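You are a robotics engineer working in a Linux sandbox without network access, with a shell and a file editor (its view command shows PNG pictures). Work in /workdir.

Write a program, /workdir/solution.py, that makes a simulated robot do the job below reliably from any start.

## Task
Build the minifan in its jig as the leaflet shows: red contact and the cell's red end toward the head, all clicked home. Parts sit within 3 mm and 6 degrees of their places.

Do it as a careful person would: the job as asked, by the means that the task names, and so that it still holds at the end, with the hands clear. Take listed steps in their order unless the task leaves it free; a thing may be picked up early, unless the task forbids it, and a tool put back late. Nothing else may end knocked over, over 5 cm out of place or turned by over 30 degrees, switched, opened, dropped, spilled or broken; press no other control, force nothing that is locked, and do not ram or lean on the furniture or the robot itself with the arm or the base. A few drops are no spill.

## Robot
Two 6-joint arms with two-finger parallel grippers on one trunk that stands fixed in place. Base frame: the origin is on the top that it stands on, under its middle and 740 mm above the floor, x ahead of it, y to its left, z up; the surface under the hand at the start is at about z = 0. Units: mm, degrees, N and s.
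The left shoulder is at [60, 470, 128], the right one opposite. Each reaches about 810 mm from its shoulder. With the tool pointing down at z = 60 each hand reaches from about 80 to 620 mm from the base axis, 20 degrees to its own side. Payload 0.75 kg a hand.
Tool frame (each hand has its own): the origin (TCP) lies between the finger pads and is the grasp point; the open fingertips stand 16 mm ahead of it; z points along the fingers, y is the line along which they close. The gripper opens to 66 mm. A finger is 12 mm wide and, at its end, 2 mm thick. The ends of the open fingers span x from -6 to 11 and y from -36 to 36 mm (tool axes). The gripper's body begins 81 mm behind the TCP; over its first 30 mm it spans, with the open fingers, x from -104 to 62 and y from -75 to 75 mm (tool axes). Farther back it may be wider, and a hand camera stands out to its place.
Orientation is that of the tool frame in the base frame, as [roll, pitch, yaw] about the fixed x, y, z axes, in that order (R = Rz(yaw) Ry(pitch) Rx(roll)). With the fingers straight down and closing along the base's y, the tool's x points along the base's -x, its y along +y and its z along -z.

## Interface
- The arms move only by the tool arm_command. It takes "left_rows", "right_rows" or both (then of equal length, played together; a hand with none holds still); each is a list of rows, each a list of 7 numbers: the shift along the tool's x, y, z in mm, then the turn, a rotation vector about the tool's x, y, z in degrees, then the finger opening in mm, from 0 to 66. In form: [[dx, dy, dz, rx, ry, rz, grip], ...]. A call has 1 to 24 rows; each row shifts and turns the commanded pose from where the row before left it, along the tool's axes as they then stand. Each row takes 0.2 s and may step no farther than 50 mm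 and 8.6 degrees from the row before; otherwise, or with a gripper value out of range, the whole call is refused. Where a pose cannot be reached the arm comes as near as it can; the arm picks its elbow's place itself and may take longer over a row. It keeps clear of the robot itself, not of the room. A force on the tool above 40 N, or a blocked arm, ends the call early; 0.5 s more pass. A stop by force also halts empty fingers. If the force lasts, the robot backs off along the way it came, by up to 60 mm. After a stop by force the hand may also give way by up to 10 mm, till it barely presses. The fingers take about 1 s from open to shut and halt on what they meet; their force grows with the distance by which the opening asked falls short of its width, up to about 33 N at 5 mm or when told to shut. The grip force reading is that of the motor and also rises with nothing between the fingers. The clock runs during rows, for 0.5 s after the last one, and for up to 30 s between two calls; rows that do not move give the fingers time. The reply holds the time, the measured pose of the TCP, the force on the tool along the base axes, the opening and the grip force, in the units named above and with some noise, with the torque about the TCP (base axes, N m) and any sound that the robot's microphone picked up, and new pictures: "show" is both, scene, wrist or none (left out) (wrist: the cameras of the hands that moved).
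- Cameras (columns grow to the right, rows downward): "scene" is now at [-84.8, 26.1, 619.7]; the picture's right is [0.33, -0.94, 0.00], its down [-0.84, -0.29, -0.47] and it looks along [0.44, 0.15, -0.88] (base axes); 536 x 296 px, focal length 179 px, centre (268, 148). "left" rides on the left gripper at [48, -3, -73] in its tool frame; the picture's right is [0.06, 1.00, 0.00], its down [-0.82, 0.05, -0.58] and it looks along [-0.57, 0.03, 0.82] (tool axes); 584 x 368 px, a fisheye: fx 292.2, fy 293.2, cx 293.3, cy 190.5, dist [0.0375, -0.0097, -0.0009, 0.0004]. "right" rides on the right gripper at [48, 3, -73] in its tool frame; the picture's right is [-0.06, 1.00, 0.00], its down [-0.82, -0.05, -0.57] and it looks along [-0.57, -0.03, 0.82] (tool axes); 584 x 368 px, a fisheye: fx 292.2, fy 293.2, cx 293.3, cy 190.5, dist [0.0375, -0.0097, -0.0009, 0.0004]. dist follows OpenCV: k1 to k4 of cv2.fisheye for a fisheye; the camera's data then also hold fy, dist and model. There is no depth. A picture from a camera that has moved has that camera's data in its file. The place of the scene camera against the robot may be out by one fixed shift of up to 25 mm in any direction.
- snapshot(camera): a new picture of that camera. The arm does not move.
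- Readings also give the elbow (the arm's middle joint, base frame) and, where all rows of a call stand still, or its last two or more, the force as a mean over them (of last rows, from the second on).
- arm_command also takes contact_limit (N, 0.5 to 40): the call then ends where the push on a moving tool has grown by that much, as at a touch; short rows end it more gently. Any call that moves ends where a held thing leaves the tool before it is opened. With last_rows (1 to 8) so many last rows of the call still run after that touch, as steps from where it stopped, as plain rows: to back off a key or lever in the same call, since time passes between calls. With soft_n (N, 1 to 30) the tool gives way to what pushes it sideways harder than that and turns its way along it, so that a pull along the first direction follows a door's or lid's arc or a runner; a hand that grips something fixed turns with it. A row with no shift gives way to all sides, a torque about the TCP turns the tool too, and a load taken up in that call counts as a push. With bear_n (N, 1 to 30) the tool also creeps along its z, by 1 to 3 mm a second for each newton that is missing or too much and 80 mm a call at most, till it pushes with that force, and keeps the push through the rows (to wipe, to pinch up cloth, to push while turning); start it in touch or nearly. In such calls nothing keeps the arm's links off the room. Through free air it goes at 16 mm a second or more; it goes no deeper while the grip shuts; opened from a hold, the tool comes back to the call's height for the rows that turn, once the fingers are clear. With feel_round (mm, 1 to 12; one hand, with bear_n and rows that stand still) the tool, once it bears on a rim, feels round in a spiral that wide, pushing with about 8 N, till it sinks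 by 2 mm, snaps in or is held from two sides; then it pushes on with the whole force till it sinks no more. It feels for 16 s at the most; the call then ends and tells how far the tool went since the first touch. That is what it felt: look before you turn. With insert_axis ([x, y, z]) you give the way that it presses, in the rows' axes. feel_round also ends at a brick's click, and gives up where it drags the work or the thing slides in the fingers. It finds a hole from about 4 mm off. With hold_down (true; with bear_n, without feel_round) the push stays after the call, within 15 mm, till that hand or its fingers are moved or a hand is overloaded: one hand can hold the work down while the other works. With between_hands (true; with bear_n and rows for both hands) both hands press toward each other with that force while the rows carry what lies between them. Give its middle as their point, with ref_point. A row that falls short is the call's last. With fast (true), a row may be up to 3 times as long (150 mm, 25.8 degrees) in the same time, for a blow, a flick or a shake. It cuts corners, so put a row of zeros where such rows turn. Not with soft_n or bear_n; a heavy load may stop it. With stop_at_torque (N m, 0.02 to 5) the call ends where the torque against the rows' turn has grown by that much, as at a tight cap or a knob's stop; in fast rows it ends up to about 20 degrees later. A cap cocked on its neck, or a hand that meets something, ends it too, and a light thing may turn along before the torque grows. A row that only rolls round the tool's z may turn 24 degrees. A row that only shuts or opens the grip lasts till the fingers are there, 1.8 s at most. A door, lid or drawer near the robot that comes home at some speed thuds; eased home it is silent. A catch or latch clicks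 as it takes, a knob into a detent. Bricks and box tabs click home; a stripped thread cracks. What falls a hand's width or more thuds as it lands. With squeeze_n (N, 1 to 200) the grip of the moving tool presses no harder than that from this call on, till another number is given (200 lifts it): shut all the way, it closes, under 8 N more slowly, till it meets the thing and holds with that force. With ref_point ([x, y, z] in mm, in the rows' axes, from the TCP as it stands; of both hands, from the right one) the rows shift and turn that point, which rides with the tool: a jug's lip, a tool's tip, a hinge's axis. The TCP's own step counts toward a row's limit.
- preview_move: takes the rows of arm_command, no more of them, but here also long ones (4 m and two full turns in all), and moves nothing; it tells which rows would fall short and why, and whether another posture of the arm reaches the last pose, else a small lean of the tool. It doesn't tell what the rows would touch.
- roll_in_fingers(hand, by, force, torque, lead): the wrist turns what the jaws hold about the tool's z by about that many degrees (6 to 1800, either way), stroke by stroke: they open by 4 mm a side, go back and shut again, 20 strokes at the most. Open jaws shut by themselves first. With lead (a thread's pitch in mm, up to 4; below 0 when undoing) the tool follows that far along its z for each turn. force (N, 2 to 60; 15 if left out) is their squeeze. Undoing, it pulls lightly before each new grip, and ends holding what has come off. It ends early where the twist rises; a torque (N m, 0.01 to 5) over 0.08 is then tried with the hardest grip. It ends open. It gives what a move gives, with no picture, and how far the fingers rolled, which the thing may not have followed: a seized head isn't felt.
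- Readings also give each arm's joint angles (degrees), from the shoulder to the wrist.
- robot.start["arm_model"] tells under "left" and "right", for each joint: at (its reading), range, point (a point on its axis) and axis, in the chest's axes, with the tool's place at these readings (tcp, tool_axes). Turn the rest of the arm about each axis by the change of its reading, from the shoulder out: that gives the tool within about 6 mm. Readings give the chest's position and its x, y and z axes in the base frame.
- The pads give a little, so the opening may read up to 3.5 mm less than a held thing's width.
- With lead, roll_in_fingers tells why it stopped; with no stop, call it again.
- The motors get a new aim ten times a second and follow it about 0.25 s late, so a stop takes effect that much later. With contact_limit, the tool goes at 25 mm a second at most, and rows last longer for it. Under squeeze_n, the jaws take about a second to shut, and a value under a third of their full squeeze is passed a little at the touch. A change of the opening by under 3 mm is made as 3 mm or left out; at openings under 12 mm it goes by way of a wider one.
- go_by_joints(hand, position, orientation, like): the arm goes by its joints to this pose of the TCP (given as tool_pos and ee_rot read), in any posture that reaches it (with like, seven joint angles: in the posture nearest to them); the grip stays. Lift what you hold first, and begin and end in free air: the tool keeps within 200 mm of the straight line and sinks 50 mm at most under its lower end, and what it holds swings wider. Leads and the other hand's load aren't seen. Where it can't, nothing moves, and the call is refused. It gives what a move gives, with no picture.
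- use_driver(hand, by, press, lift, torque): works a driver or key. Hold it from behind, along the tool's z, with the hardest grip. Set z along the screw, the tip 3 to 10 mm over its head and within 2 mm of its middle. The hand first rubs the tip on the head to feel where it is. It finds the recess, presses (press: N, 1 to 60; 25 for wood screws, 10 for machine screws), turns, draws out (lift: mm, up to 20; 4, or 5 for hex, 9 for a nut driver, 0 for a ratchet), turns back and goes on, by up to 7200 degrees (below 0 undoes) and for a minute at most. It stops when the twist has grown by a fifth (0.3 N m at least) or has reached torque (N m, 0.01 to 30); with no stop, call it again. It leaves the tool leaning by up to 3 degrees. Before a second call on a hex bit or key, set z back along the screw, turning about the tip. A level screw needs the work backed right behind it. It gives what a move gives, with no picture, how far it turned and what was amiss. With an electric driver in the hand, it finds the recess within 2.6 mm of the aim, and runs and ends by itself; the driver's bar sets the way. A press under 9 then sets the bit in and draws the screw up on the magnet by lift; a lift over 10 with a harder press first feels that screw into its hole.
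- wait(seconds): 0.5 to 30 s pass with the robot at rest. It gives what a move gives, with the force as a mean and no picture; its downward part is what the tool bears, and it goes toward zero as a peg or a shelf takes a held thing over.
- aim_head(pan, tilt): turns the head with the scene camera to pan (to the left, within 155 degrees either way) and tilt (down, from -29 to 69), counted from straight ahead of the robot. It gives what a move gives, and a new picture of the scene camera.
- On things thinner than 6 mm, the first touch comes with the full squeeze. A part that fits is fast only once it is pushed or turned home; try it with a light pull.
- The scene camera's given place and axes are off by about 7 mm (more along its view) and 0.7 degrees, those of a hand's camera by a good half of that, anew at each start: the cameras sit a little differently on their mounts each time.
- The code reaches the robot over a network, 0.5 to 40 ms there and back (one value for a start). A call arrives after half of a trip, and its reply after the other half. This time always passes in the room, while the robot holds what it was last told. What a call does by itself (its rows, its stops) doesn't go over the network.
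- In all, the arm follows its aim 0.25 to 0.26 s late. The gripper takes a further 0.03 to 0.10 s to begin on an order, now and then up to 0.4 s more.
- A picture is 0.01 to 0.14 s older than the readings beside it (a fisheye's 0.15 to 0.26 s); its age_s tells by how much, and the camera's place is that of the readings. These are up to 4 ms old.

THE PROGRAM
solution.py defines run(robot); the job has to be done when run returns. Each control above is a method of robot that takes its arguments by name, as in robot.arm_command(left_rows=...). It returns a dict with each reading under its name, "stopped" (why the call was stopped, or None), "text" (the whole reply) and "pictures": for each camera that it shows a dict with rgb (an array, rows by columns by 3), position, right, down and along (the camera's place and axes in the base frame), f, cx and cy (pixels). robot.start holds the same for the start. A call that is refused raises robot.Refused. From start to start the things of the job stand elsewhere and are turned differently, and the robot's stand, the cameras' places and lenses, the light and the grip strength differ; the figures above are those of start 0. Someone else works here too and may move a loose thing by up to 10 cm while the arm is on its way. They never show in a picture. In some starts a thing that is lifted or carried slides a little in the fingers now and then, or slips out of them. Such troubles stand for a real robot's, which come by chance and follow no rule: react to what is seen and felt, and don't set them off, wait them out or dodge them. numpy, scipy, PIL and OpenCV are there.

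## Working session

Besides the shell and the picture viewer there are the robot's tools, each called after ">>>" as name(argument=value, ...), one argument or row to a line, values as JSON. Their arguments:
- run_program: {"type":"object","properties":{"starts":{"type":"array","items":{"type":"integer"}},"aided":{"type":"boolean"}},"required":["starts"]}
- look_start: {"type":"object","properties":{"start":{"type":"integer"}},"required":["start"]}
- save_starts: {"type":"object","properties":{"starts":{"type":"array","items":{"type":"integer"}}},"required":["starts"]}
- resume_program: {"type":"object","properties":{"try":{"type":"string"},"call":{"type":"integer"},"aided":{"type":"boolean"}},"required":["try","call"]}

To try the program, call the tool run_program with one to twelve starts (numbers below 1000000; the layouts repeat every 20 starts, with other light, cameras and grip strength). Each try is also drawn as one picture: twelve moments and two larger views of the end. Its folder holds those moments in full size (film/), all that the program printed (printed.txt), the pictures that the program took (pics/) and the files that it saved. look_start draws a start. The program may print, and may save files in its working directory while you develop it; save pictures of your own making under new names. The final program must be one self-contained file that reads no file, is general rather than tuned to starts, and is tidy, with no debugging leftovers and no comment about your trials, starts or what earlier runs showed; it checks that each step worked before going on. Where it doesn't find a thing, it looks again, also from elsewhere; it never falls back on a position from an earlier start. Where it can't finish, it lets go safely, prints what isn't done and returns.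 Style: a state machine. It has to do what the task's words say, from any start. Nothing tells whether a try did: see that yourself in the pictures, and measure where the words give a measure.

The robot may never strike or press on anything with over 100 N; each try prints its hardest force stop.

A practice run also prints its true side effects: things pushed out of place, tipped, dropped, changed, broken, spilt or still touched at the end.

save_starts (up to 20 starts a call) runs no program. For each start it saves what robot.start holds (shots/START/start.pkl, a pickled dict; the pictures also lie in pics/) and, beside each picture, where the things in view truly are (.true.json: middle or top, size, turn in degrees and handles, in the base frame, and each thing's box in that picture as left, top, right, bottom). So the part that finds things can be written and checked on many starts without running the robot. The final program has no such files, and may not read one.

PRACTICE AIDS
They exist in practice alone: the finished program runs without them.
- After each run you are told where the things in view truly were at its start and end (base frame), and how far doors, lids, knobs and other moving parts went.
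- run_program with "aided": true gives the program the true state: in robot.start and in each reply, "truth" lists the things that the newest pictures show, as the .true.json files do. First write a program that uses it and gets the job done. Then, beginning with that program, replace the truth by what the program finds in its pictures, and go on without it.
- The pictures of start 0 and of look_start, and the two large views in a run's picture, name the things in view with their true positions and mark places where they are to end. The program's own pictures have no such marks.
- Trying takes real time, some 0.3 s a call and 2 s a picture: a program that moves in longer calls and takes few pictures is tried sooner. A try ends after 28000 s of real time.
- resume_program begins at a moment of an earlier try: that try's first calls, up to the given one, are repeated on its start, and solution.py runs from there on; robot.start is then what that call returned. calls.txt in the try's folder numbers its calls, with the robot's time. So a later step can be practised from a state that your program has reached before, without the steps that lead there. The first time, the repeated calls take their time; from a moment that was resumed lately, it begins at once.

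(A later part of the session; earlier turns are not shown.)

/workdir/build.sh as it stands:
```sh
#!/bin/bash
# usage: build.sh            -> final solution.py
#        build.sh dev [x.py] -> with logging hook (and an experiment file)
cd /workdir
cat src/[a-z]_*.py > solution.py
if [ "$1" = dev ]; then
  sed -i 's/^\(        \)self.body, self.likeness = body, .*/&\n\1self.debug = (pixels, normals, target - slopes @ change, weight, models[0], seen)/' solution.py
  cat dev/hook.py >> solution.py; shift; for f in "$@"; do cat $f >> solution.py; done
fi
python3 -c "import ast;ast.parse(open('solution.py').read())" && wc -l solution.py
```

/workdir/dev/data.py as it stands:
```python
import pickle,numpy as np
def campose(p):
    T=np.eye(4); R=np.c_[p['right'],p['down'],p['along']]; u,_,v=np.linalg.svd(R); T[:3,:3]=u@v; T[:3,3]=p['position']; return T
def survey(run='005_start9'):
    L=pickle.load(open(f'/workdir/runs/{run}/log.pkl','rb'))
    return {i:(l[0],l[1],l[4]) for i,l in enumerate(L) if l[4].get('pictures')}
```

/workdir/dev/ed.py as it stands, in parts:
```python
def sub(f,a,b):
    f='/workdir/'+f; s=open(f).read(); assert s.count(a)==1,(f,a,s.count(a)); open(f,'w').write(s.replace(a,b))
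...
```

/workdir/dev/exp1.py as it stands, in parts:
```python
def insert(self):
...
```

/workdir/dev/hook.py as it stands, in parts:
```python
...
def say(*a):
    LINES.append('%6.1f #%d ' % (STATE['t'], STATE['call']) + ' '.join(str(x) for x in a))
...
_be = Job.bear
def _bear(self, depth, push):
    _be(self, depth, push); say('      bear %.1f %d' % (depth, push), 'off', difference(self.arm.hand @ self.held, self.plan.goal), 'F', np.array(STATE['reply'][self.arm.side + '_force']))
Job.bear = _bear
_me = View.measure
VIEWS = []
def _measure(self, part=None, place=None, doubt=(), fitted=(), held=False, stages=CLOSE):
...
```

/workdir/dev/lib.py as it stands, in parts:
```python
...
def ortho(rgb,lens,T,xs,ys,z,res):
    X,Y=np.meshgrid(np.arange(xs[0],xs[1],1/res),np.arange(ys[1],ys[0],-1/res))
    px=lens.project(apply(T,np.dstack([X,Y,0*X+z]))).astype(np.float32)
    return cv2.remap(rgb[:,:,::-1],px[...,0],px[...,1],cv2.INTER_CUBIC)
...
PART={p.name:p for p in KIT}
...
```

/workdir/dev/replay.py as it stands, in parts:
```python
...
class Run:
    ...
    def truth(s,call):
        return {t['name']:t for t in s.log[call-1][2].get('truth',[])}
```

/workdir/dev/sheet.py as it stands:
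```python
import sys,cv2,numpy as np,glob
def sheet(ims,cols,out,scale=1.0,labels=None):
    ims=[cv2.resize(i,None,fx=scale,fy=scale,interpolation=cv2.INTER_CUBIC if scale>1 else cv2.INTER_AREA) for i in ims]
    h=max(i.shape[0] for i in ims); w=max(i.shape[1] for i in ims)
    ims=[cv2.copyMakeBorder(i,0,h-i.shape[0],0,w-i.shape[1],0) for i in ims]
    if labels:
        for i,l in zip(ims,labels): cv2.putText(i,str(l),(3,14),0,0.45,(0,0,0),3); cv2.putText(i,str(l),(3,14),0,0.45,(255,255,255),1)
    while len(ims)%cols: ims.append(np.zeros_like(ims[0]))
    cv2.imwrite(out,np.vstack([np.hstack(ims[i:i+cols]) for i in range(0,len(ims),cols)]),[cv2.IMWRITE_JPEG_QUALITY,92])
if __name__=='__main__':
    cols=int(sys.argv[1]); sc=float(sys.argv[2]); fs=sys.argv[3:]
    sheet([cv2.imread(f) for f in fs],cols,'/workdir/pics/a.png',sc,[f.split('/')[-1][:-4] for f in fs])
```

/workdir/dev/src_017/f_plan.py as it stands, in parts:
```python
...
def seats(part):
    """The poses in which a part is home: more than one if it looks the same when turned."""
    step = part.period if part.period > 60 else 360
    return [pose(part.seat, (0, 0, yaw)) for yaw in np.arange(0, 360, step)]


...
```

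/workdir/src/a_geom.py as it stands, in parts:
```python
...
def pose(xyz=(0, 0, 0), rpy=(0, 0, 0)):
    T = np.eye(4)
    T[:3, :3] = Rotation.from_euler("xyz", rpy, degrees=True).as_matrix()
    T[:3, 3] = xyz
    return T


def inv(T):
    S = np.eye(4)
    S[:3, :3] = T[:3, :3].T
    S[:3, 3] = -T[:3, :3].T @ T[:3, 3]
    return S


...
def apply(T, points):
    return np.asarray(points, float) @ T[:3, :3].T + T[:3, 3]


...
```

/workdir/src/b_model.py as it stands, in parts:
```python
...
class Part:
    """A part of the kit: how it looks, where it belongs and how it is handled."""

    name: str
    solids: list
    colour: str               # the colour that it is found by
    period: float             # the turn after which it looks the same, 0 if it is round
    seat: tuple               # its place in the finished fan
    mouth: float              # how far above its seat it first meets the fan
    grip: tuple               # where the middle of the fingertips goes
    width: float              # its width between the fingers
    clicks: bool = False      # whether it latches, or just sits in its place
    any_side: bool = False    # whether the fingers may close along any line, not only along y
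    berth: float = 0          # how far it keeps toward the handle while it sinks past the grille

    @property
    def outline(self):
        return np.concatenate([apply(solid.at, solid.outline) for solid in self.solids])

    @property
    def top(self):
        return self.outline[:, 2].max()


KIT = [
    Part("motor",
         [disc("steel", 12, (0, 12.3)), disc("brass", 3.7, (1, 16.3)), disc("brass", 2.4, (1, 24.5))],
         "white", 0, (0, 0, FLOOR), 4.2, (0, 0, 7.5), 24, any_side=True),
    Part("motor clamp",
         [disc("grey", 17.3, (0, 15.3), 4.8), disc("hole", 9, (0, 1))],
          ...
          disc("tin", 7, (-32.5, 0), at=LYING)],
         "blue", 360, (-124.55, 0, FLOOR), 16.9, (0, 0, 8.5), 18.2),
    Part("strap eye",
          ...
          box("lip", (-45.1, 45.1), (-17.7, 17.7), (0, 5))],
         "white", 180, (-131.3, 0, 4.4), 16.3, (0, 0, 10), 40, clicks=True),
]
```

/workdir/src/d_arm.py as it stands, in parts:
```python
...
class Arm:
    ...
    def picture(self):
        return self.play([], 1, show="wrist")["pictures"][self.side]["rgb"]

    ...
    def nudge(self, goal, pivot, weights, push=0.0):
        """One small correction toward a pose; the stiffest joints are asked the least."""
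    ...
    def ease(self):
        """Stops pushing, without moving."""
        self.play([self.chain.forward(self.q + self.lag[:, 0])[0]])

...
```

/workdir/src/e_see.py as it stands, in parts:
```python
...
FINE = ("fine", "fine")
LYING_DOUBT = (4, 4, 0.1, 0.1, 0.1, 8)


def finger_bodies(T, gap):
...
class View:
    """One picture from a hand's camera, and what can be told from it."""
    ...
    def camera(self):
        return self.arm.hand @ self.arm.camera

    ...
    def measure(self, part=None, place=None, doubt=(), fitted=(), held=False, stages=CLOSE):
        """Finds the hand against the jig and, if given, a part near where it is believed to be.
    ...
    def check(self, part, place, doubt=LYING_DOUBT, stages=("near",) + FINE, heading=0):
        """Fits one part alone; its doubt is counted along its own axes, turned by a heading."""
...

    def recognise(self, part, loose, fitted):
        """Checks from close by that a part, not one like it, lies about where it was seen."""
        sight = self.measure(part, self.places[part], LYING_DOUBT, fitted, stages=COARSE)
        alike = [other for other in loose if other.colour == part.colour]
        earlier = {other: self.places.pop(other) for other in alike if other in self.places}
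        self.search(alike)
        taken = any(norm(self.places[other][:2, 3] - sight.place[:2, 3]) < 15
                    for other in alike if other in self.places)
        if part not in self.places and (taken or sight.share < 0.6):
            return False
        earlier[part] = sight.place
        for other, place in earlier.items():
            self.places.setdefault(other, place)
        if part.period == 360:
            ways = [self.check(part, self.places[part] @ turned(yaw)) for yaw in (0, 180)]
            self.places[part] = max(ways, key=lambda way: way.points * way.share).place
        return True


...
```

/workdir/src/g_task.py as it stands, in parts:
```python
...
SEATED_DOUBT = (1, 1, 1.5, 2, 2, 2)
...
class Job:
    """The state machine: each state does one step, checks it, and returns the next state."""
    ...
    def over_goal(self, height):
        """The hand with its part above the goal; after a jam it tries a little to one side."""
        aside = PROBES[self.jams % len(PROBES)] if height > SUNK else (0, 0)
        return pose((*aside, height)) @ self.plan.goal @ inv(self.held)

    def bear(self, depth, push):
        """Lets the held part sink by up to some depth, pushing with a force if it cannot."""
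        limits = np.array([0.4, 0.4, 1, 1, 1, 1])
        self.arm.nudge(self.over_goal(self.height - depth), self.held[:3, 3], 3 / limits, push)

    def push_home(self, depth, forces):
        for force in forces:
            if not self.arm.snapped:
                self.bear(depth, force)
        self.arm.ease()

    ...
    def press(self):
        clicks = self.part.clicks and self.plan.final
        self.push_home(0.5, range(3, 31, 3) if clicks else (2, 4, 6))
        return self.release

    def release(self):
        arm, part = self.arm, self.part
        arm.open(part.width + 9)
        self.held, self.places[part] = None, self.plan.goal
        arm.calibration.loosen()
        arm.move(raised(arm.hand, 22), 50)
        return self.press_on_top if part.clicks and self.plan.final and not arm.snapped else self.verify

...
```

```bash
cd /workdir; cat src/f_plan.py; sed -n 1,221p src/a_geom.py
```

```text
# ---------------------------------------------------------------- choosing grasps

FINGERTIP = np.array([3.25, 0, 16])
FINGER_EDGE = np.array([-1.5, 0, 16])     # the lowest edge of a leaning fingertip
LEANS = (10, 15, 20, 25, 30)
AWKWARD = 6.5


def leaning(point, azimuth, lean):
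    """The hand with its fingertips at a point, leaning so that the camera looks down on them."""
    return pose(point, (180, -lean, azimuth)) @ pose(-FINGERTIP)


def raised(T, height):
    return pose((0, 0, height)) @ T


def strain(arm, hand):
    """How near its limits an arm comes at a pose and above it; infinite if too near."""
    low, high = arm.posture(hand), arm.posture(raised(hand, 50))
    if low is None or high is None or high[2] < 20:
        return np.inf
    if abs(low[5]) > 165 or abs(low[3]) > 80 or not 25 < low[4] < 120:
        return np.inf
    return (max(70 - low[2], 0) / 15) ** 2 + max(abs(low[5]) - 145, 0) / 10 + abs(low[3]) / 40


def finger_points(gap):
    """Points all over the ends of both fingers and the underside of the gripper's body."""
    points = [(x, y, -81) for x in (-104, -50, 0, 62) for y in (-75, 0, 75)]
    for back in (0, 3, 6, 10, 15, 22, 30, 40):
        for x in np.linspace(-1.5 - 0.39 * back, 8 + 0.2 * back, 3):
            for y in (gap / 2, gap / 2 + 2 + 0.41 * back):
                points += [(x, y, 16 - back), (x, -y, 16 - back)]
    return np.array(points)


def distance(points, bodies):
    """About how far the nearest of some points is from bodies, each given as (solids, pose)."""
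    least = np.inf
    for solids, T in bodies:
        for solid in solids:
            local = apply(inv(T @ solid.at), points)
            gaps = (local @ solid.normals.T - solid.offsets).max(1)
            if solid.radius:
                gaps = np.maximum(gaps, np.hypot(local[:, 0], local[:, 1]) - solid.radius)
            for x, y, radius in solid.bores:
                gaps = np.maximum(gaps, radius - np.hypot(local[:, 0] - x, local[:, 1] - y))
            least = min(least, gaps.min())
    return least


@dataclass
class Plan:
    """Which hand takes a part, how it holds it, and where it takes it."""

    cost: float
    arm: Arm
    part: Part
    azimuth: float
    lean: float
    goal: np.ndarray
    final: bool = False     # whether the goal is the part's seat, or a spot on the board

    @property
    def grasp(self):
        return leaning(self.part.grip, self.azimuth, self.lean)

    @property
    def mouth(self):
        """How far above the goal the part may first meet something."""
        return self.part.mouth if self.final else 3

    @property
    def bottom(self):
        """A part that stops this near its goal has arrived, and has only slid in the fingers."""
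        return min(self.part.mouth - 2, 4) if self.final else 9


def grasps(arm, part, place, obstacles, choice=None):
    """The cost of each grasp, by azimuth and lean, in which an arm can hold a part at a place."""
    costs = {}
    for azimuth, lean in choice or product(range(0, 360, 15 if part.any_side else 180), LEANS):
        hand = place @ leaning(part.grip, azimuth, lean)
        if hand[:2, 0] @ arm.outward(place) > -0.3 and (cost := strain(arm, hand)) < np.inf:
            room = distance(apply(hand, finger_points(part.width + 10)), obstacles)
            costs[azimuth, lean] = cost + abs(lean - 15) / 20 + 2 * max(2 - room, 0)
    return costs


def best_plan(arms, part, place, goals, obstacles):
    """The easiest way to take a part from a place to one of some goals, or None."""
    plans = []
    for arm in arms:
        taking = grasps(arm, part, place, obstacles)
        for goal in goals if taking else ():
            swing = abs(wrap(yaw_of(goal) - yaw_of(place))) / 100
            plans += [Plan(taking[key] + cost + swing, arm, part, *key, goal)
                      for key, cost in grasps(arm, part, goal, obstacles).items() if key in taking]
    return min(plans, key=lambda plan: plan.cost, default=None)


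def free_spots(part, yaws, obstacles):
    """Places on the board beside the fan where a part can be put down, the nearest first."""
    spots = [pose((x, y, 0), (0, 0, yaw)) for y in (70, -70, 110, -110, 160, -160, 220, -220)
             for x in range(-185, 40, 45) for yaw in yaws]
    return [spot for spot in spots if distance(apply(spot, part.outline), obstacles) > 14
            and all(on_board(point, 3) for point in apply(spot, part.outline))]


def plan_move(arms, part, place, obstacles):
    """The plan that takes a part to its seat or, if that is awkward, to a better place first."""
    plan = best_plan(arms, part, place, seats(part), obstacles)
    if plan is not None:
        plan.final = True
        if plan.cost < AWKWARD:
            return plan
    least = np.inf if plan is None else plan.cost - 2
    for spot in free_spots(part, {0, round(yaw_of(place) / 60) * 30}, obstacles)[:16]:
        first = best_plan(arms, part, place, [spot], obstacles)
        second = first and best_plan(arms, part, spot, seats(part), obstacles)
        if second and second.cost < AWKWARD and first.cost + second.cost < least:
            plan, least = first, first.cost + second.cost
    return plan


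def plan_put_down(plan, obstacles):
    """The plan that puts a held part down on the board, or None."""
    key = plan.azimuth, plan.lean
    spots = free_spots(plan.part, [yaw_of(plan.goal)], obstacles)[:16]
    costs = [grasps(plan.arm, plan.part, spot, obstacles, [key]).get(key, np.inf) for spot in spots]
    if min(costs, default=np.inf) == np.inf:
        return None
    return replace(plan, goal=spots[np.argmin(costs)], final=False)


def centred(part, held):
    """A part's pose in the hand once the fingers have drawn it into their middle."""
    if not part.any_side:
        turn = Rotation.align_vectors([(0, np.sign(held[1, 1]), 0)], [held[:3, 1]])[0]
        pivot = pose(apply(held, part.grip))
        held = pivot @ twist(np.r_[0, 0, 0, turn.as_rotvec(degrees=True)]) @ inv(pivot) @ held
    return pose((0, -apply(held, part.grip)[1], 0)) @ held


def seats(part):
    """The poses in which a part is home: more than one if it looks the same when turned."""
    step = part.period if part.period > 60 else 360
    return [pose(part.seat, (0, 0, yaw)) for yaw in np.arange(0, 360, step)]


def nearest_twin(part, place, old):
    """Of the places in which a part looks the same, the one that is turned the least from old."""
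    turn = yaw_of(inv(place) @ old)
    return place @ turned(turn - wrap(turn, part.period) if part.period else turn)
"""Builds the minifan in its jig, part by part in the leaflet's order.

The hands' cameras do the measuring: a drawn model of the jig, the parts and the fingers is fitted
to each picture, which tells both where a part is and where the hand truly is. The state machine
that does the job is the class Job at the end. Units are mm, degrees and N.
"""

from contextlib import suppress
from dataclasses import dataclass, replace
from itertools import product

import cv2
import numpy as np
from scipy.spatial import ConvexHull
from scipy.spatial.transform import Rotation


class Stopped(Exception):
    """A move ended early or could not be made."""


# ---------------------------------------------------------------- poses

def pose(xyz=(0, 0, 0), rpy=(0, 0, 0)):
    T = np.eye(4)
    T[:3, :3] = Rotation.from_euler("xyz", rpy, degrees=True).as_matrix()
    T[:3, 3] = xyz
    return T


def inv(T):
    S = np.eye(4)
    S[:3, :3] = T[:3, :3].T
    S[:3, 3] = -T[:3, :3].T @ T[:3, 3]
    return S


def twist(v):
    """The pose of a shift v[:3] (mm) and a rotation vector v[3:] (degrees)."""
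    T = np.eye(4)
    T[:3, :3] = Rotation.from_rotvec(v[3:], degrees=True).as_matrix()
    T[:3, 3] = v[:3]
    return T


def untwist(T):
    return np.r_[T[:3, 3], Rotation.from_matrix(T[:3, :3]).as_rotvec(degrees=True)]


def difference(goal, T):
    """The shift and turn from T to goal, along the axes that both are given in."""
    turn = Rotation.from_matrix(goal[:3, :3] @ T[:3, :3].T)
    return np.r_[goal[:3, 3] - T[:3, 3], turn.as_rotvec(degrees=True)]


def apply(T, points):
    return np.asarray(points, float) @ T[:3, :3].T + T[:3, 3]


def yaw_of(T):
    return float(np.degrees(np.arctan2(T[1, 0] - T[0, 1], T[0, 0] + T[1, 1])))


def wrap(angle, period=360.0):
    return (angle + period / 2) % period - period / 2


def norm(v):
    return float(np.linalg.norm(v))


# ---------------------------------------------------------------- solids

class Solid:
    """A convex solid (cut by planes and maybe a cylinder about its z) with round bores."""

    def __init__(self, paint, normals, offsets, outline, radius=None, bores=(), at=None):
        self.paint = list(PAINTS).index(paint)
        self.normals = np.asarray(normals, float)
        self.offsets = np.asarray(offsets, float)
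        self.outline = np.asarray(outline, float)
        self.radius = radius
        self.bores = bores
        self.at = np.eye(4) if at is None else at
        self.glossy = False       # whether its faces, seen edge on, mirror what lies behind them


def hull(paint, points, bores=(), at=None):
    points = np.asarray(points, float)
    planes = np.unique(ConvexHull(points).equations.round(5), axis=0)
    first, second = np.triu_indices(len(points), 1)
    shares = np.linspace(0, 1, 2 + int(np.ptp(points, axis=0).max() / 25))[:, None, None]
    outline = (points[first] * shares + points[second] * (1 - shares)).reshape(-1, 3)
    return Solid(paint, planes[:, :3], -planes[:, 3], np.unique(outline, axis=0), None, bores, at)


def box(paint, xs, ys, zs, bores=(), at=None):
    return hull(paint, [(x, y, z) for x in xs for y in ys for z in zs], bores, at)


def disc(paint, radius, zs, bore=0, at=None):
    turn = np.radians(np.arange(0, 360, 20))
    outline = [(1.02 * radius * np.cos(a), 1.02 * radius * np.sin(a), z) for a in turn for z in zs]
    bores = [(0, 0, bore)] if bore else ()
    return Solid(paint, [(0, 0, -1), (0, 0, 1)], [-zs[0], zs[1]], outline, radius, bores, at)


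def cylinder_hits(eye, rays, radius):
    """Inverse distances at which rays enter and leave a cylinder about z (0 where they miss)."""
    a = float(eye[0] ** 2 + eye[1] ** 2 - radius ** 2) or 1e-6
    b = float(eye[0]) * rays[0] + float(eye[1]) * rays[1]
    square = b * b - a * (rays[0] ** 2 + rays[1] ** 2)
    root = np.sqrt(np.maximum(square, 0))
    leave = (-b - root) / a
    if a < 0:
        return np.full_like(b, 1e3), leave
    return np.where(square > 0, (root - b) / a, 0), leave


def cast(solid, eye, rays):
    """Inverse distance and surface normal where rays (3 x n) from eye meet the solid."""
    gaps = solid.offsets - solid.normals @ eye
    gaps[np.abs(gaps) < 1e-4] = 1e-4
    front = gaps < 0
    hits = (solid.normals / gaps[:, None]).astype(np.float32) @ rays
    enter = np.full(rays.shape[1], 1e3, np.float32)
    face = np.zeros(rays.shape[1], np.int8)
    for k in np.flatnonzero(front):
        later = hits[k] < enter
        np.copyto(enter, hits[k], where=later)
        face[later] = k
    leave = hits[~front].max(axis=0, initial=1e-6)
    if solid.radius:
        wall, back = cylinder_hits(eye, rays, solid.radius)
        face[wall < enter] = -1
        enter, leave = np.minimum(enter, wall), np.maximum(leave, back)
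    for k, (x, y, radius) in enumerate(solid.bores):
        wall, back = cylinder_hits(eye - (x, y, 0), rays, radius)
        inside = (wall > enter) & (back < enter)
        enter = np.where(inside, back, enter)
        face[inside] = -2 - k
    if solid.glossy:
        enter[np.abs((solid.normals[face] * rays.T).sum(1)) < 0.25] = 0
    enter[(enter <= leave) | (enter > 1)] = 0
    return enter, face


# ---------------------------------------------------------------- camera

def camera_pose(picture):
    T = pose(picture["position"])
    axes = np.c_[picture["right"], picture["down"], picture["along"]]
    T[:3, :3] = Rotation.from_matrix(axes).as_matrix()
    return T


class Lens:
    """The fisheye of a hand camera, for pictures shrunk by a whole factor."""

    def __init__(self, picture, shrink=1):
        self.height, self.width = (n // shrink for n in picture["rgb"].shape[:2])
        self.focal = np.array([picture["f"], picture["fy"]]) / shrink
        self.centre = (np.array([picture["cx"], picture["cy"]]) + 0.5) / shrink - 0.5
        self.series = np.r_[np.asarray(picture["dist"])[::-1], 1.0]
        grid = np.stack(np.meshgrid(np.arange(self.width), np.arange(self.height)), -1)
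        self.rays = np.moveaxis(self.ray(grid), -1, 0).astype(np.float32).copy()
        self.usable = self.rays[2] > np.cos(np.radians(58))

    def ray(self, pixels):
        xy = (pixels - self.centre) / self.focal
        bent = np.maximum(np.linalg.norm(xy, axis=-1, keepdims=True), 1e-9)
        angle = bent
        for _ in range(6):
            angle = bent / np.polyval(self.series, angle ** 2)
        return np.concatenate([xy * np.sin(angle) / bent, np.cos(angle)], -1)

    def project(self, points):
        across = np.maximum(np.hypot(points[..., :1], points[..., 1:2]), 1e-9)
        angle = np.arctan2(across, points[..., 2:])
        bent = angle * np.polyval(self.series, np.minimum(angle, 1.5) ** 2)
        return points[..., :2] * (bent / across) * self.focal + self.centre


class Drawing:
    """What a lens would see of bodies, each given as (solids, pose in the camera's frame)."""

    def __init__(self, lens, bodies, up):
        shape = (lens.height, lens.width)
        self.near = np.zeros(shape, np.float32)
        self.body = np.full(shape, -1, np.int16)
        self.paint = np.zeros(shape, np.int16)
        self.light = np.zeros(shape, np.float32)
        for index, (solids, T) in enumerate(bodies):
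            for solid in solids:
                self.add(lens, solid, T @ solid.at, index, up)

    def add(self, lens, solid, T, index, up):
        outline = apply(T, solid.outline)
        outline = outline[outline[:, 2] > 0]
        if not len(outline):
            return
        pixels = lens.project(outline)
        x0, y0 = np.maximum(pixels.min(0) - 2, 0).astype(int)
        x1, y1 = np.minimum(pixels.max(0) + 4, (lens.width, lens.height)).astype(int)
        if x1 <= x0 or y1 <= y0:
            return
        area = np.s_[y0:y1, x0:x1]
        rays = T[:3, :3].T.astype(np.float32) @ lens.rays[:, y0:y1, x0:x1].reshape(3, -1)
        near, face = cast(solid, inv(T)[:3, 3], rays)
        near, face = near.reshape(y1 - y0, -1), face.reshape(y1 - y0, -1)
        shown = near > self.near[area]
        facing = np.maximum(solid.normals @ T[:3, :3].T @ up, 0)
        light = np.r_[facing, np.zeros(len(solid.bores) + 1)].astype(np.float32)[face]
        if solid.radius and abs(T[:3, 2] @ up) < 0.7:
            spots = inv(T)[:2, 3:] + rays[:2] / np.maximum(near.ravel(), 1e-6)
            rounded = np.clip((up @ T[:3, :2]) @ spots / solid.radius, 0, 1).reshape(near.shape)
            light = np.where(face == -1, rounded, light)
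        np.copyto(self.near[area], near, where=shown)
        np.copyto(self.body[area], index, where=shown)
        np.copyto(self.paint[area], solid.paint, where=shown)
        np.copyto(self.light[area], light, where=shown, casting="unsafe")
```

```bash
cd /workdir; python3 - <<'E'
import cv2,glob,sys,re
sys.path.insert(0,'dev')
from sheet import sheet
ims=[cv2.imread(f'runs/021_start120/pics/{i}_right.png') for i in (453,479,496,512,529,546)]
sheet([i[20:330,150:450] for i in ims],3,'pics/a.png',1.6,[453,479,496,512,529,546])
E
```

```text
(no output)
```

View /workdir/pics/a.png

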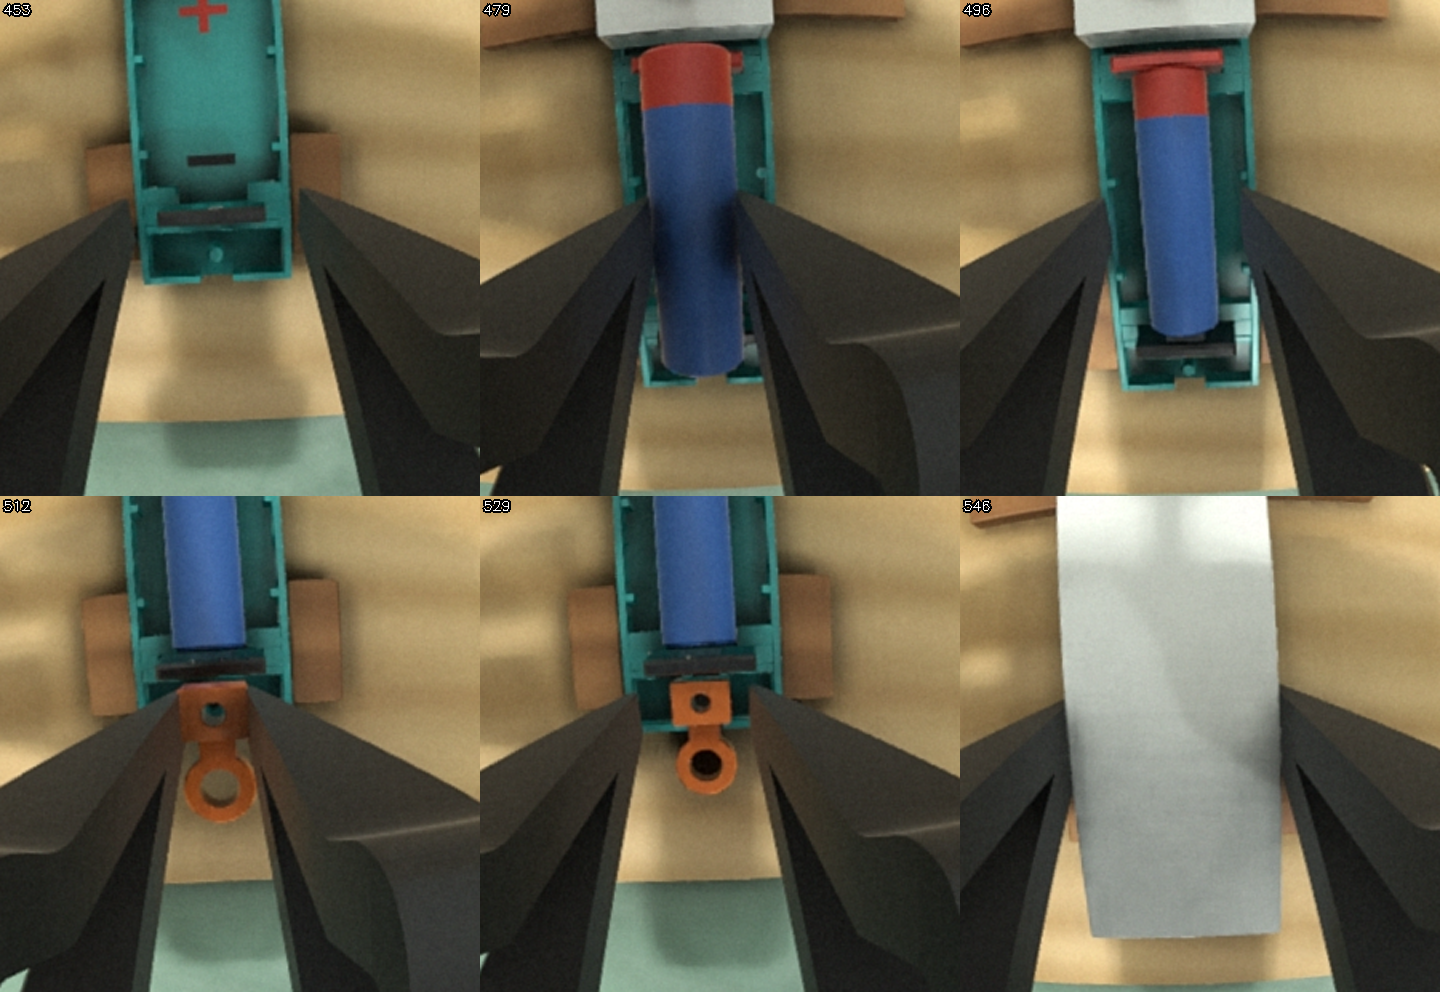

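```bash
cd /workdir
cat dev/replay.py; cat dev/t12.py; cat dev/exp4.py; cat dev/ed.py
```

```text
from lib import *
import json,os
class Run:
    def __init__(s,run):
        s.dir=f'/workdir/runs/{run}'; s.log,s.views,s.start=pickle.load(open(s.dir+'/log.pkl','rb'))
        files=sorted(int(os.path.basename(f).split('_')[0]) for f in glob.glob(s.dir+'/pics/*t.png')); files=[f for f in files if f]
        s.num=dict(zip([i+1 for i,l in enumerate(s.log) if l[1].get('show')],files)); s.num[0]=0
        s.start['pictures']={k:s.pic(0,k) for k in ('left','right')}
        s.arms={k:Arm(Still(s.start),k) for k in ('left','right')}
    def pic(s,call,side):
        f=f'{s.dir}/pics/{s.num[call]:03d}_{side}'; p=json.load(open(f+'.json')); p['rgb']=cv2.imread(f+'.png')[:,:,::-1].copy(); return p
    def view(s,v):
        if isinstance(v,int): v=[w for w in s.views if w['call']==v][-1]
        arm=s.arms[v['side']]; arm.q=v['q']; arm.gap=v['gap']; arm.camera=v['camera']
        arm.calibration=Calibration(arm.chain,v['jig']); arm.calibration.state=v['state'].copy(); arm.calibration.cover=v['cover'].copy()
        view=View.__new__(View); view.arm=arm; view.places={PART[k]:T for k,T in v['places'].items()}; view.rgb=s.pic(v['call'],v['side'])['rgb']; view.lens=arm.lenses[1]
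        return view,v
    def truth(s,call):
        return {t['name']:t for t in s.log[call-1][2].get('truth',[])}
# t12.py tag runs... : replay all part measurements, store results
from replay import *
tag=sys.argv[1]; out={}
for run in sys.argv[2:]:
    R=Run(run)
    for v in R.views:
        if not v['part']: continue
        view,_=R.view(v); part=PART[v['part']]; h0=view.arm.hand; t=time.time()
        s=view.measure(part,v['place'],v['doubt'],[PART[k] for k in v['fitted']],v['held'],v['stages'])
        f=FITS[-1]
        out[run,v['call']]=dict(part=v['part'],held=v['held'],n=len(v['stages']),seated=v['doubt'][2]>1,share=s.share,points=s.points,place=untwist((view.arm.hand if v['held'] else np.eye(4))@s.place),tip=untwist(view.arm.hand@pose(FINGERTIP)@inv(h0@pose(FINGERTIP))),tipp=apply(view.arm.hand,FINGERTIP),jig=f.support(range(1,f.trusted))[1],t=time.time()-t)
pickle.dump(out,open(f'/tmp/t12_{tag}.pkl','wb'))
# recovery test: every part is let go once just after the first lift; a part that is not recovered is skipped
DONE=set()
_carry=Job.carry
def carry(self):
    if self.part not in DONE:
        DONE.add(self.part)
        self.arm.open(self.part.width+4); self.arm.open(0)
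        raise Stopped("let go on purpose")
    return _carry(self)
Job.carry=carry
_sb=Job.set_back
def set_back(self,reason,remedy=None):
    if 'purpose' in str(reason): return self.recover
    if self.setbacks>=3 and len(self.todo)>1 and self.held is None:
        print('SKIP',self.part.name); p=self.todo.pop(0); KIT.remove(p); self.places.pop(p,None); self.setbacks=0; return self.recover
    return _sb(self,reason,remedy)
Job.set_back=set_back
def sub(f,a,b):
    f='/workdir/'+f; s=open(f).read(); assert s.count(a)==1,(f,a,s.count(a)); open(f,'w').write(s.replace(a,b))
def cut(f,a,b,new):
    f='/workdir/'+f; s=open(f).read(); i=s.index(a); j=s.index(b,i) if b else len(s); open(f,'w').write(s[:i]+new+s[j:])
```

```bash
cd /workdir/dev; cat lib.py; cat > t15.py <<'E'
# contact lean as measured in the cell's verify picture
from replay import *
for run in sys.argv[1:]:
    R=Run(run)
    vs=[v for v in R.views if v['part']=='cell' and v['doubt'][2]>1 and not v['held']]
    if not vs: continue
    v=vs[-1]
    view,_=R.view(v); part=PART['cell']; fitted=[PART[k] for k in v['fitted']]
    s=view.measure(part,v['place'],v['doubt'],fitted,False,v['stages']); view.places[part]=s.place
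    T=R.truth(v['call']); out=run+' '
    for n,tn,way in (('red contact','red contact plate',1),('black contact','black contact plate',-1)):
        c=PART[n]; p=view.places[c]
        res=[]
        for lean in (0,8):
            start=pose(c.seat)@pose((0,0,3.4))@pose(rpy=(0,way*lean,0))@pose((0,0,-3.4))
            k=view.check(c,start,(1,0.5,0.2,0.3,2,1),FINE)
            res.append('%5.2f %.2f/%d'%(way*(apply(k.place,(0,0,c.top))[0]-c.seat[0]),k.share,k.points))
        out+=' | %s true %s: %s'%(n[:3],T.get(tn,{}).get('tilt'),'  '.join(res))
    print(out,flush=True)
E
export OMP_NUM_THREADS=1 OPENBLAS_NUM_THREADS=1; cd /workdir/runs; A=$(ls -d 015* 018*); B=$(ls -d 019* 021*); cd ../dev; (python3 t15.py $A > /tmp/a.txt 2>&1 &  python3 t15.py $B > /tmp/b.txt 2>&1; wait); cat /tmp/a.txt /tmp/b.txt
```

```text
import sys,time; sys.path.insert(0,'/workdir/dev')
import glob
import os,re
SRC=os.environ.get("SRC","/workdir/src")
for f in sorted(glob.glob(SRC+"/[a-f]_*.py")): exec(compile(re.sub(r"(        self.body, self.likeness = body, .*)",r"\1; self.debug=(pixels,normals,target-slopes@change,weight,seen,seen); self.drawing=drawing",open(f).read()),f,"exec"))
from data import *; from sheet import sheet
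np.set_printoptions(linewidth=200,suppress=True,precision=2)
def lenses(p): return {k:Lens(p,k) for k in (1,2)}
def overlay(fit,zoom=2,crop=None,gamma=1):
    rgb=(255*(fit.rgb/255.)**gamma).astype(np.uint8)
    im=cv2.resize(rgb[:,:,::-1],None,fx=zoom,fy=zoom,interpolation=cv2.INTER_CUBIC)
    px,n,res,w,model,seen=fit.debug; k=fit.rgb.shape[1]/model.shape[1]
    for p,l in zip(px,fit.likeness):
        q=np.rint((p+.5)*k*zoom-.5).astype(int); cv2.circle(im,tuple(map(int,q)),1 if zoom>2 else 0,(0,255,0) if l>0.6 else (0,0,255),-1)
    if crop: x0,y0,x1,y1=[int(c*zoom) for c in crop]; im=im[y0:y1,x0:x1]
    return im.copy()
def ortho(rgb,lens,T,xs,ys,z,res):
    X,Y=np.meshgrid(np.arange(xs[0],xs[1],1/res),np.arange(ys[1],ys[0],-1/res))
    px=lens.project(apply(T,np.dstack([X,Y,0*X+z]))).astype(np.float32)
    return cv2.remap(rgb[:,:,::-1],px[...,0],px[...,1],cv2.INTER_CUBIC)
def grid(im,xs,ys,res,step=10):
    im=im.copy()
    for x in np.arange(np.ceil(xs[0]/step)*step,xs[1],step):
        u=int(round((x-xs[0])*res)); cv2.line(im,(u,0),(u,8),(255,255,255),1); cv2.putText(im,'%d'%x,(u+2,18),0,0.36,(255,255,255),1)
        for y in np.arange(np.ceil(ys[0]/step)*step,ys[1],step): cv2.circle(im,(u,int(round((ys[1]-y)*res))),1,(0,255,255),-1)
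    for y in np.arange(np.ceil(ys[0]/step)*step,ys[1],step):
        cv2.putText(im,'%d'%y,(1,int((ys[1]-y)*res)+4),0,0.36,(255,255,255),1)
    return im

FITS=[]
_fi=Fit.__init__
def _init(self,*a,**k): _fi(self,*a,**k); FITS.append(self); del FITS[:-30]
Fit.__init__=_init
class Still:
    def __init__(s,start): s.start=start; s.reply=start
    def arm_command(s,**k): return s.reply
PART={p.name:p for p in KIT}
HOME=dict(zip(KIT,[(-87,120),(-97,200),(17.2,155.1),(6,290),(-112,285),(-172,120),(-177,200),(23,-120),(-117,-125),(-117,-205),(-2,-305),(-137,-295),(0,-212)]))
015_start20  | red true 0:  0.56 0.66/51   0.60 0.96/89 | bla true 0:  0.03 0.72/50   0.16 0.71/55
015_start22  | red true 0:  0.22 0.93/63   0.34 0.88/63 | bla true 0:  0.30 0.66/45   0.57 0.69/48
015_start25  | red true 0:  1.05 0.60/39   1.04 0.96/73 | bla true 0: -0.18 0.73/40   0.01 0.72/46
015_start27  | red true 0:  0.48 0.85/63   0.66 0.78/57 | bla true 0:  0.04 0.72/44   0.24 0.65/41
015_start30  | red true 0:  0.60 0.73/56   0.76 0.90/74 | bla true 0:  0.02 0.67/42   0.14 0.61/46
015_start31  | red true 0:  1.16 0.62/48   1.16 0.93/84 | bla true 0: -0.15 0.70/46   0.04 0.65/52
015_start32  | red true 0:  0.33 0.80/55   0.52 0.88/79 | bla true 0:  0.42 0.68/43   0.61 0.58/42
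015_start34  | red true 0:  0.48 0.73/52   0.68 0.74/59 | bla true 0:  0.35 0.70/42   0.60 0.73/45
015_start35  | red true 0:  0.69 0.68/47   0.82 0.89/75 | bla true 0:  0.30 0.69/45   0.44 0.68/50
015_start36  | red true 0:  0.32 0.67/58   0.44 0.90/86 | bla true 0:  0.02 0.64/47   0.20 0.60/51
015_start37  | red true 0:  0.53 0.74/57   0.64 0.85/73 | bla true 0:  0.05 0.74/46   0.21 0.67/47
015_start38  | red true 0:  0.22 0.82/58   0.47 0.94/82 | bla true 0:  0.40 0.75/46   0.65 0.67/50
018_start102  | red true 0:  0.66 0.70/55   0.69 0.72/58 | bla true 0:  0.51 0.73/49   0.75 0.65/51
018_start106  | red true 0:  0.93 0.70/56   1.06 0.96/89 | bla true 0:  0.27 0.67/49   0.41 0.64/53
018_start108  | red true 0:  0.08 0.80/70   0.19 0.87/85 | bla true 0:  0.28 0.70/51   0.44 0.64/50
019_start112  | red true 0:  0.67 0.75/62   0.86 0.99/92 | bla true 0: -0.26 0.64/44  -0.08 0.57/46
019_start113  | red true 0:  0.47 0.72/59   0.60 0.91/87 | bla true 0: -0.12 0.71/55   0.05 0.63/48
019_start114  | red true 0:  0.05 0.72/58   0.28 0.93/83 | bla true 0:  0.02 0.59/41   0.16 0.59/41
019_start115  | red true 0:  0.56 0.73/53   0.72 0.86/73 | bla true 0:  0.15 0.69/40   0.29 0.70/45
019_start116  | red true 0:  0.39 0.69/53   0.58 0.86/79 | bla true 0: -0.27 0.64/43  -0.08 0.65/46
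019_start117  | red true 1:  0.86 0.70/54   1.01 0.89/75 | bla true 0: -0.10 0.69/44   0.03 0.68/50
019_start118  | red true 0:  0.28 1.00/78   0.88 0.90/83 | bla true 0:  0.29 0.66/49   0.43 0.64/51
019_start119  | red true 0:  0.67 0.71/52   0.79 0.94/75 | bla true 0: -0.06 0.75/47   0.12 0.75/51
019_start122  | red true 0:  0.85 0.66/49   0.88 0.69/52 | bla true 0:  0.70 0.70/44   0.97 0.58/43
019_start124  | red true 0:  0.42 0.71/53   0.44 0.74/58 | bla true 0: -0.04 0.67/42   0.17 0.63/43
019_start126  | red true 0:  0.63 0.73/54   0.67 0.72/54 | bla true 0: -0.29 0.71/49  -0.08 0.65/44
019_start142  | red true 8:  1.67 0.96/71   2.20 0.92/71 | bla true 0:  0.55 0.68/39   0.72 0.65/43
021_start120  | red true 0:  0.53 0.71/55   0.66 0.85/75 | bla true 8:  1.64 0.45/37   1.92 0.48/41
021_start121  | red true 0:  1.20 0.61/46   1.20 0.98/85 | bla true 0:  0.25 0.62/45   0.41 0.61/50
021_start123  | red true 0:  0.59 0.70/52   0.73 0.90/63 | bla true 0: -0.25 0.59/34  -0.07 0.57/39
021_start125  | red true 0:  0.50 0.77/62   0.71 0.86/81 | bla true 0:  0.02 0.65/43   0.20 0.62/45
021_start127  | red true 0:  0.99 0.81/67   1.16 0.92/91 | bla true 0: -0.14 0.69/49   0.04 0.67/51
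021_start128  | red true 0:  0.84 0.71/55   0.97 0.91/75 | bla true 0: -0.04 0.69/44   0.13 0.61/45
021_start129  | red true 0:  0.94 0.64/53   0.99 0.90/88 | bla true 0:  0.06 0.65/48   0.21 0.61/50
021_start130  | red true 0:  0.75 0.68/50   0.90 0.92/80 | bla true 0: -0.29 0.63/44  -0.08 0.60/46
021_start144  | red true 0:  0.68 0.72/58   0.78 0.74/59 | bla true 0:  0.21 0.75/46   0.45 0.69/48
021_start146  | red true 0:  0.57 0.71/51   0.60 0.70/51 | bla true 0: -0.13 0.67/39   0.08 0.64/42
021_start162  | red true 0:  0.60 0.72/61   0.83 0.88/84 | bla true 0:  0.20 0.61/42   0.40 0.57/46
021_start164  | red true 0:  0.87 0.71/59   0.93 0.72/61 | bla true 0:  0.45 0.65/48   0.67 0.52/46
```

```bash
cd /workdir/dev; cat > t16.py <<'E'
from replay import *
ims=[];labs=[]
for run in sys.argv[1:]:
    R=Run(run)
    v=[v for v in R.views if v['part']=='cell' and v['doubt'][2]>1 and not v['held']][-1]
    view,_=R.view(v); part=PART['cell']; fitted=[PART[k] for k in v['fitted']]
    s=view.measure(part,v['place'],v['doubt'],fitted,False,v['stages']); view.places[part]=s.place
    print(run,'camera',view.camera[:3,3])
    for x in (-89.7,-159.45):
        xs=(x-10,x+10); ys=(-16,16); res=10
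        im=ortho(view.rgb,view.lens,inv(view.camera),xs,ys,19.5,res)
        im=(255*(im/255.)**0.7).astype(np.uint8)
        for d in (-1.8,1.8):
            u=int(round((10+d)*res))
            for v0 in (0,100,300): cv2.line(im,(u,v0),(u,v0+20),(0,255,255),1)
        ims.append(im); labs.append(run[4:])
sheet(ims,6,'/workdir/pics/a.png',1,labs)
E
export OMP_NUM_THREADS=1 OPENBLAS_NUM_THREADS=1; python3 t16.py 019_start142 021_start120 021_start121 015_start31 018_start108 019_start114 021_start127 019_start122 021_start129
```

```text
019_start142 camera [-104.15   -1.84  136.92]
021_start120 camera [-110.29   -6.    128.64]
021_start121 camera [-116.96   -6.81  130.19]
015_start31 camera [-116.18   -1.23  132.26]
018_start108 camera [-118.08   -6.6   119.74]
019_start114 camera [-115.61   -4.78  125.82]
021_start127 camera [-113.98    3.26  125.04]
019_start122 camera [-95.16   2.88 134.22]
021_start129 camera [-116.96    1.01  122.11]
```

View /workdir/pics/a.png

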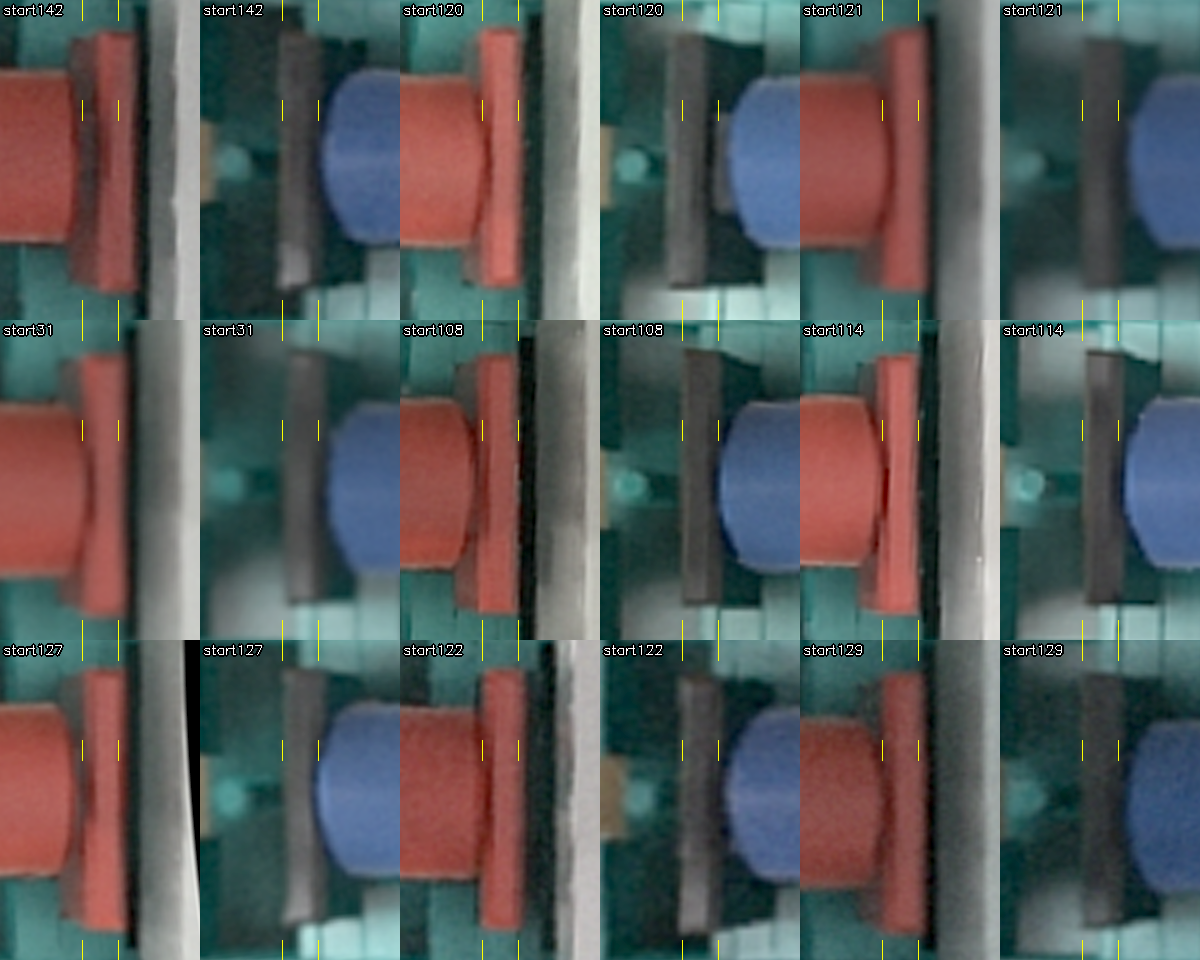

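```bash
cd /workdir; cp -r src dev/src_021; cd dev; python3 - <<'E'
from ed import *
sub('src/b_model.py','''    berth: float = 0          # how far it keeps toward the handle while it sinks past the grille
''','''    berth: float = 0          # how far it keeps toward the handle while it sinks past the grille
    flanked: bool = False     # whether it sits between the contacts, which it may tip as it goes in
''')
sub('src/b_model.py','''(0, 0, 8.5), 18.2),''','''(0, 0, 8.5), 18.2, flanked=True),''')
sub('src/b_model.py','''         "white", 180, (-131.3, 0, 4.4), 16.3, (0, 0, 10), 40, clicks=True),
]
''','''         "white", 180, (-131.3, 0, 4.4), 16.3, (0, 0, 10), 40, clicks=True),
]
CONTACTS = [part for part in KIT if part.name.endswith("contact")]
''')
sub('src/e_see.py','''    def recognise(self, part, loose, fitted):''','''    def splay(self):
        """How much farther apart the tops of the two contacts are than their seats."""
        spread = 0
        for part, way in zip(CONTACTS, (1, -1)):
            half_tipped = pose(part.seat, (0, 4 * way, 0))
            sight = self.check(part, half_tipped, UPRIGHT_DOUBT, FINE)
            spread += way * (apply(sight.place, (0, 0, part.top))[0] - part.seat[0])
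        return spread

    def recognise(self, part, loose, fitted):''')
sub('src/e_see.py','''LYING_DOUBT = (4, 4, 0.1, 0.1, 0.1, 8)
''','''LYING_DOUBT = (4, 4, 0.1, 0.1, 0.1, 8)
UPRIGHT_DOUBT = (1, 0.5, 0.2, 0.3, 2, 1)
''')
sub('src/g_task.py','''        self.push_home(0.5, range(3, 31, 3) if clicks else (2, 4, 6))
        return self.release
''','''        self.push_home(0.5, range(3, 31, 3) if clicks else (2, 4, 6))
        return self.rock if self.part.flanked and self.plan.final else self.release

    def rock(self):
        """Pushes the cell against each contact in turn, which stands a tipped one up again."""
        for shift in (1.5, 2.5, 0, -1.5, -2.5, 0):
            self.bear(0, 0, shift)
        self.arm.ease()
        return self.release
''')
sub('src/g_task.py','''    def bear(self, depth, push):
        """Lets the held part sink by up to some depth, pushing with a force if it cannot."""
        limits = np.array([0.4, 0.4, 1, 1, 1, 1])
        self.arm.nudge(self.over_goal(self.height - depth), self.held[:3, 3], 3 / limits, push)
''','''    def bear(self, depth, push, shift=0):
        """Lets the held part sink by up to some depth, pushing with a force if it cannot."""
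        limits = np.array([0.4, 0.4, 1, 1, 1, 1])
        goal = pose((shift, 0, 0)) @ self.over_goal(self.height - depth)
        self.arm.nudge(goal, self.held[:3, 3], 3 / limits, push)
''')
sub('dev/hook.py','''def _bear(self, depth, push):
    _be(self, depth, push); say('      bear %.1f %d' % (depth, push),''','''def _bear(self, depth, push, shift=0):
    _be(self, depth, push, shift); say('      bear %.1f %d %.1f' % (depth, push, shift),''')
sub('dev/hook.py','''_me = View.measure
''','''def leans():
    T = {t['name']: t for t in STATE['truth'] or []}
    return [T.get(n, {}).get('tilt') for n in ('red contact plate', 'black contact plate')]
_sp = View.splay
def _splay(self):
    s = _sp(self); say('   splay %.2f' % s, 'TRUE', leans()); return s
View.splay = _splay
_me = View.measure
''')
E
cat > exp5.py <<'E'
# tips a contact on purpose with the cell, then rocks; repeats
KIT[:]=[p for p in KIT if p.name in('red contact','black contact','cell')]
TRIALS=[(1,),(-1,),(1,-1),(),(-1,),(1,),(-1,1),()]
N=[0]
_lo=Job.lower
def lower(self):
    if self.part.flanked and self.plan.final:
        for _ in range(8):
            if self.height<13.5: break
            self.bear(min(3,self.height-12.5),0)
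        for way in TRIALS[N[0]]:
            for s in (1.5,2.5,0): self.bear(0,0,way*s)
    return _lo(self)
Job.lower=lower
_ro=Job.rock
BEFORE=[None]
def rock(self):
    self.arm.picture(); BEFORE[0]=leans(); return _ro(self)
Job.rock=rock
_ve=Job.verify
def verify(self):
    part=self.part
    if not(part.flanked and self.plan.final): return _ve(self)
    view=self.view(); sight=view.measure(part,self.plan.goal,SEATED_DOUBT,self.fitted); self.places[part]=sight.place
    print(TRIALS[N[0]],BEFORE[0],'->',leans(),'splay %.2f'%view.splay())
    N[0]+=1; self.setbacks=self.jams=0
    return self.pick if N[0]<len(TRIALS) else self.finish
Job.verify=verify
E
cd ..; ./build.sh dev dev/exp5.py
```

```text
1657 solution.py
```

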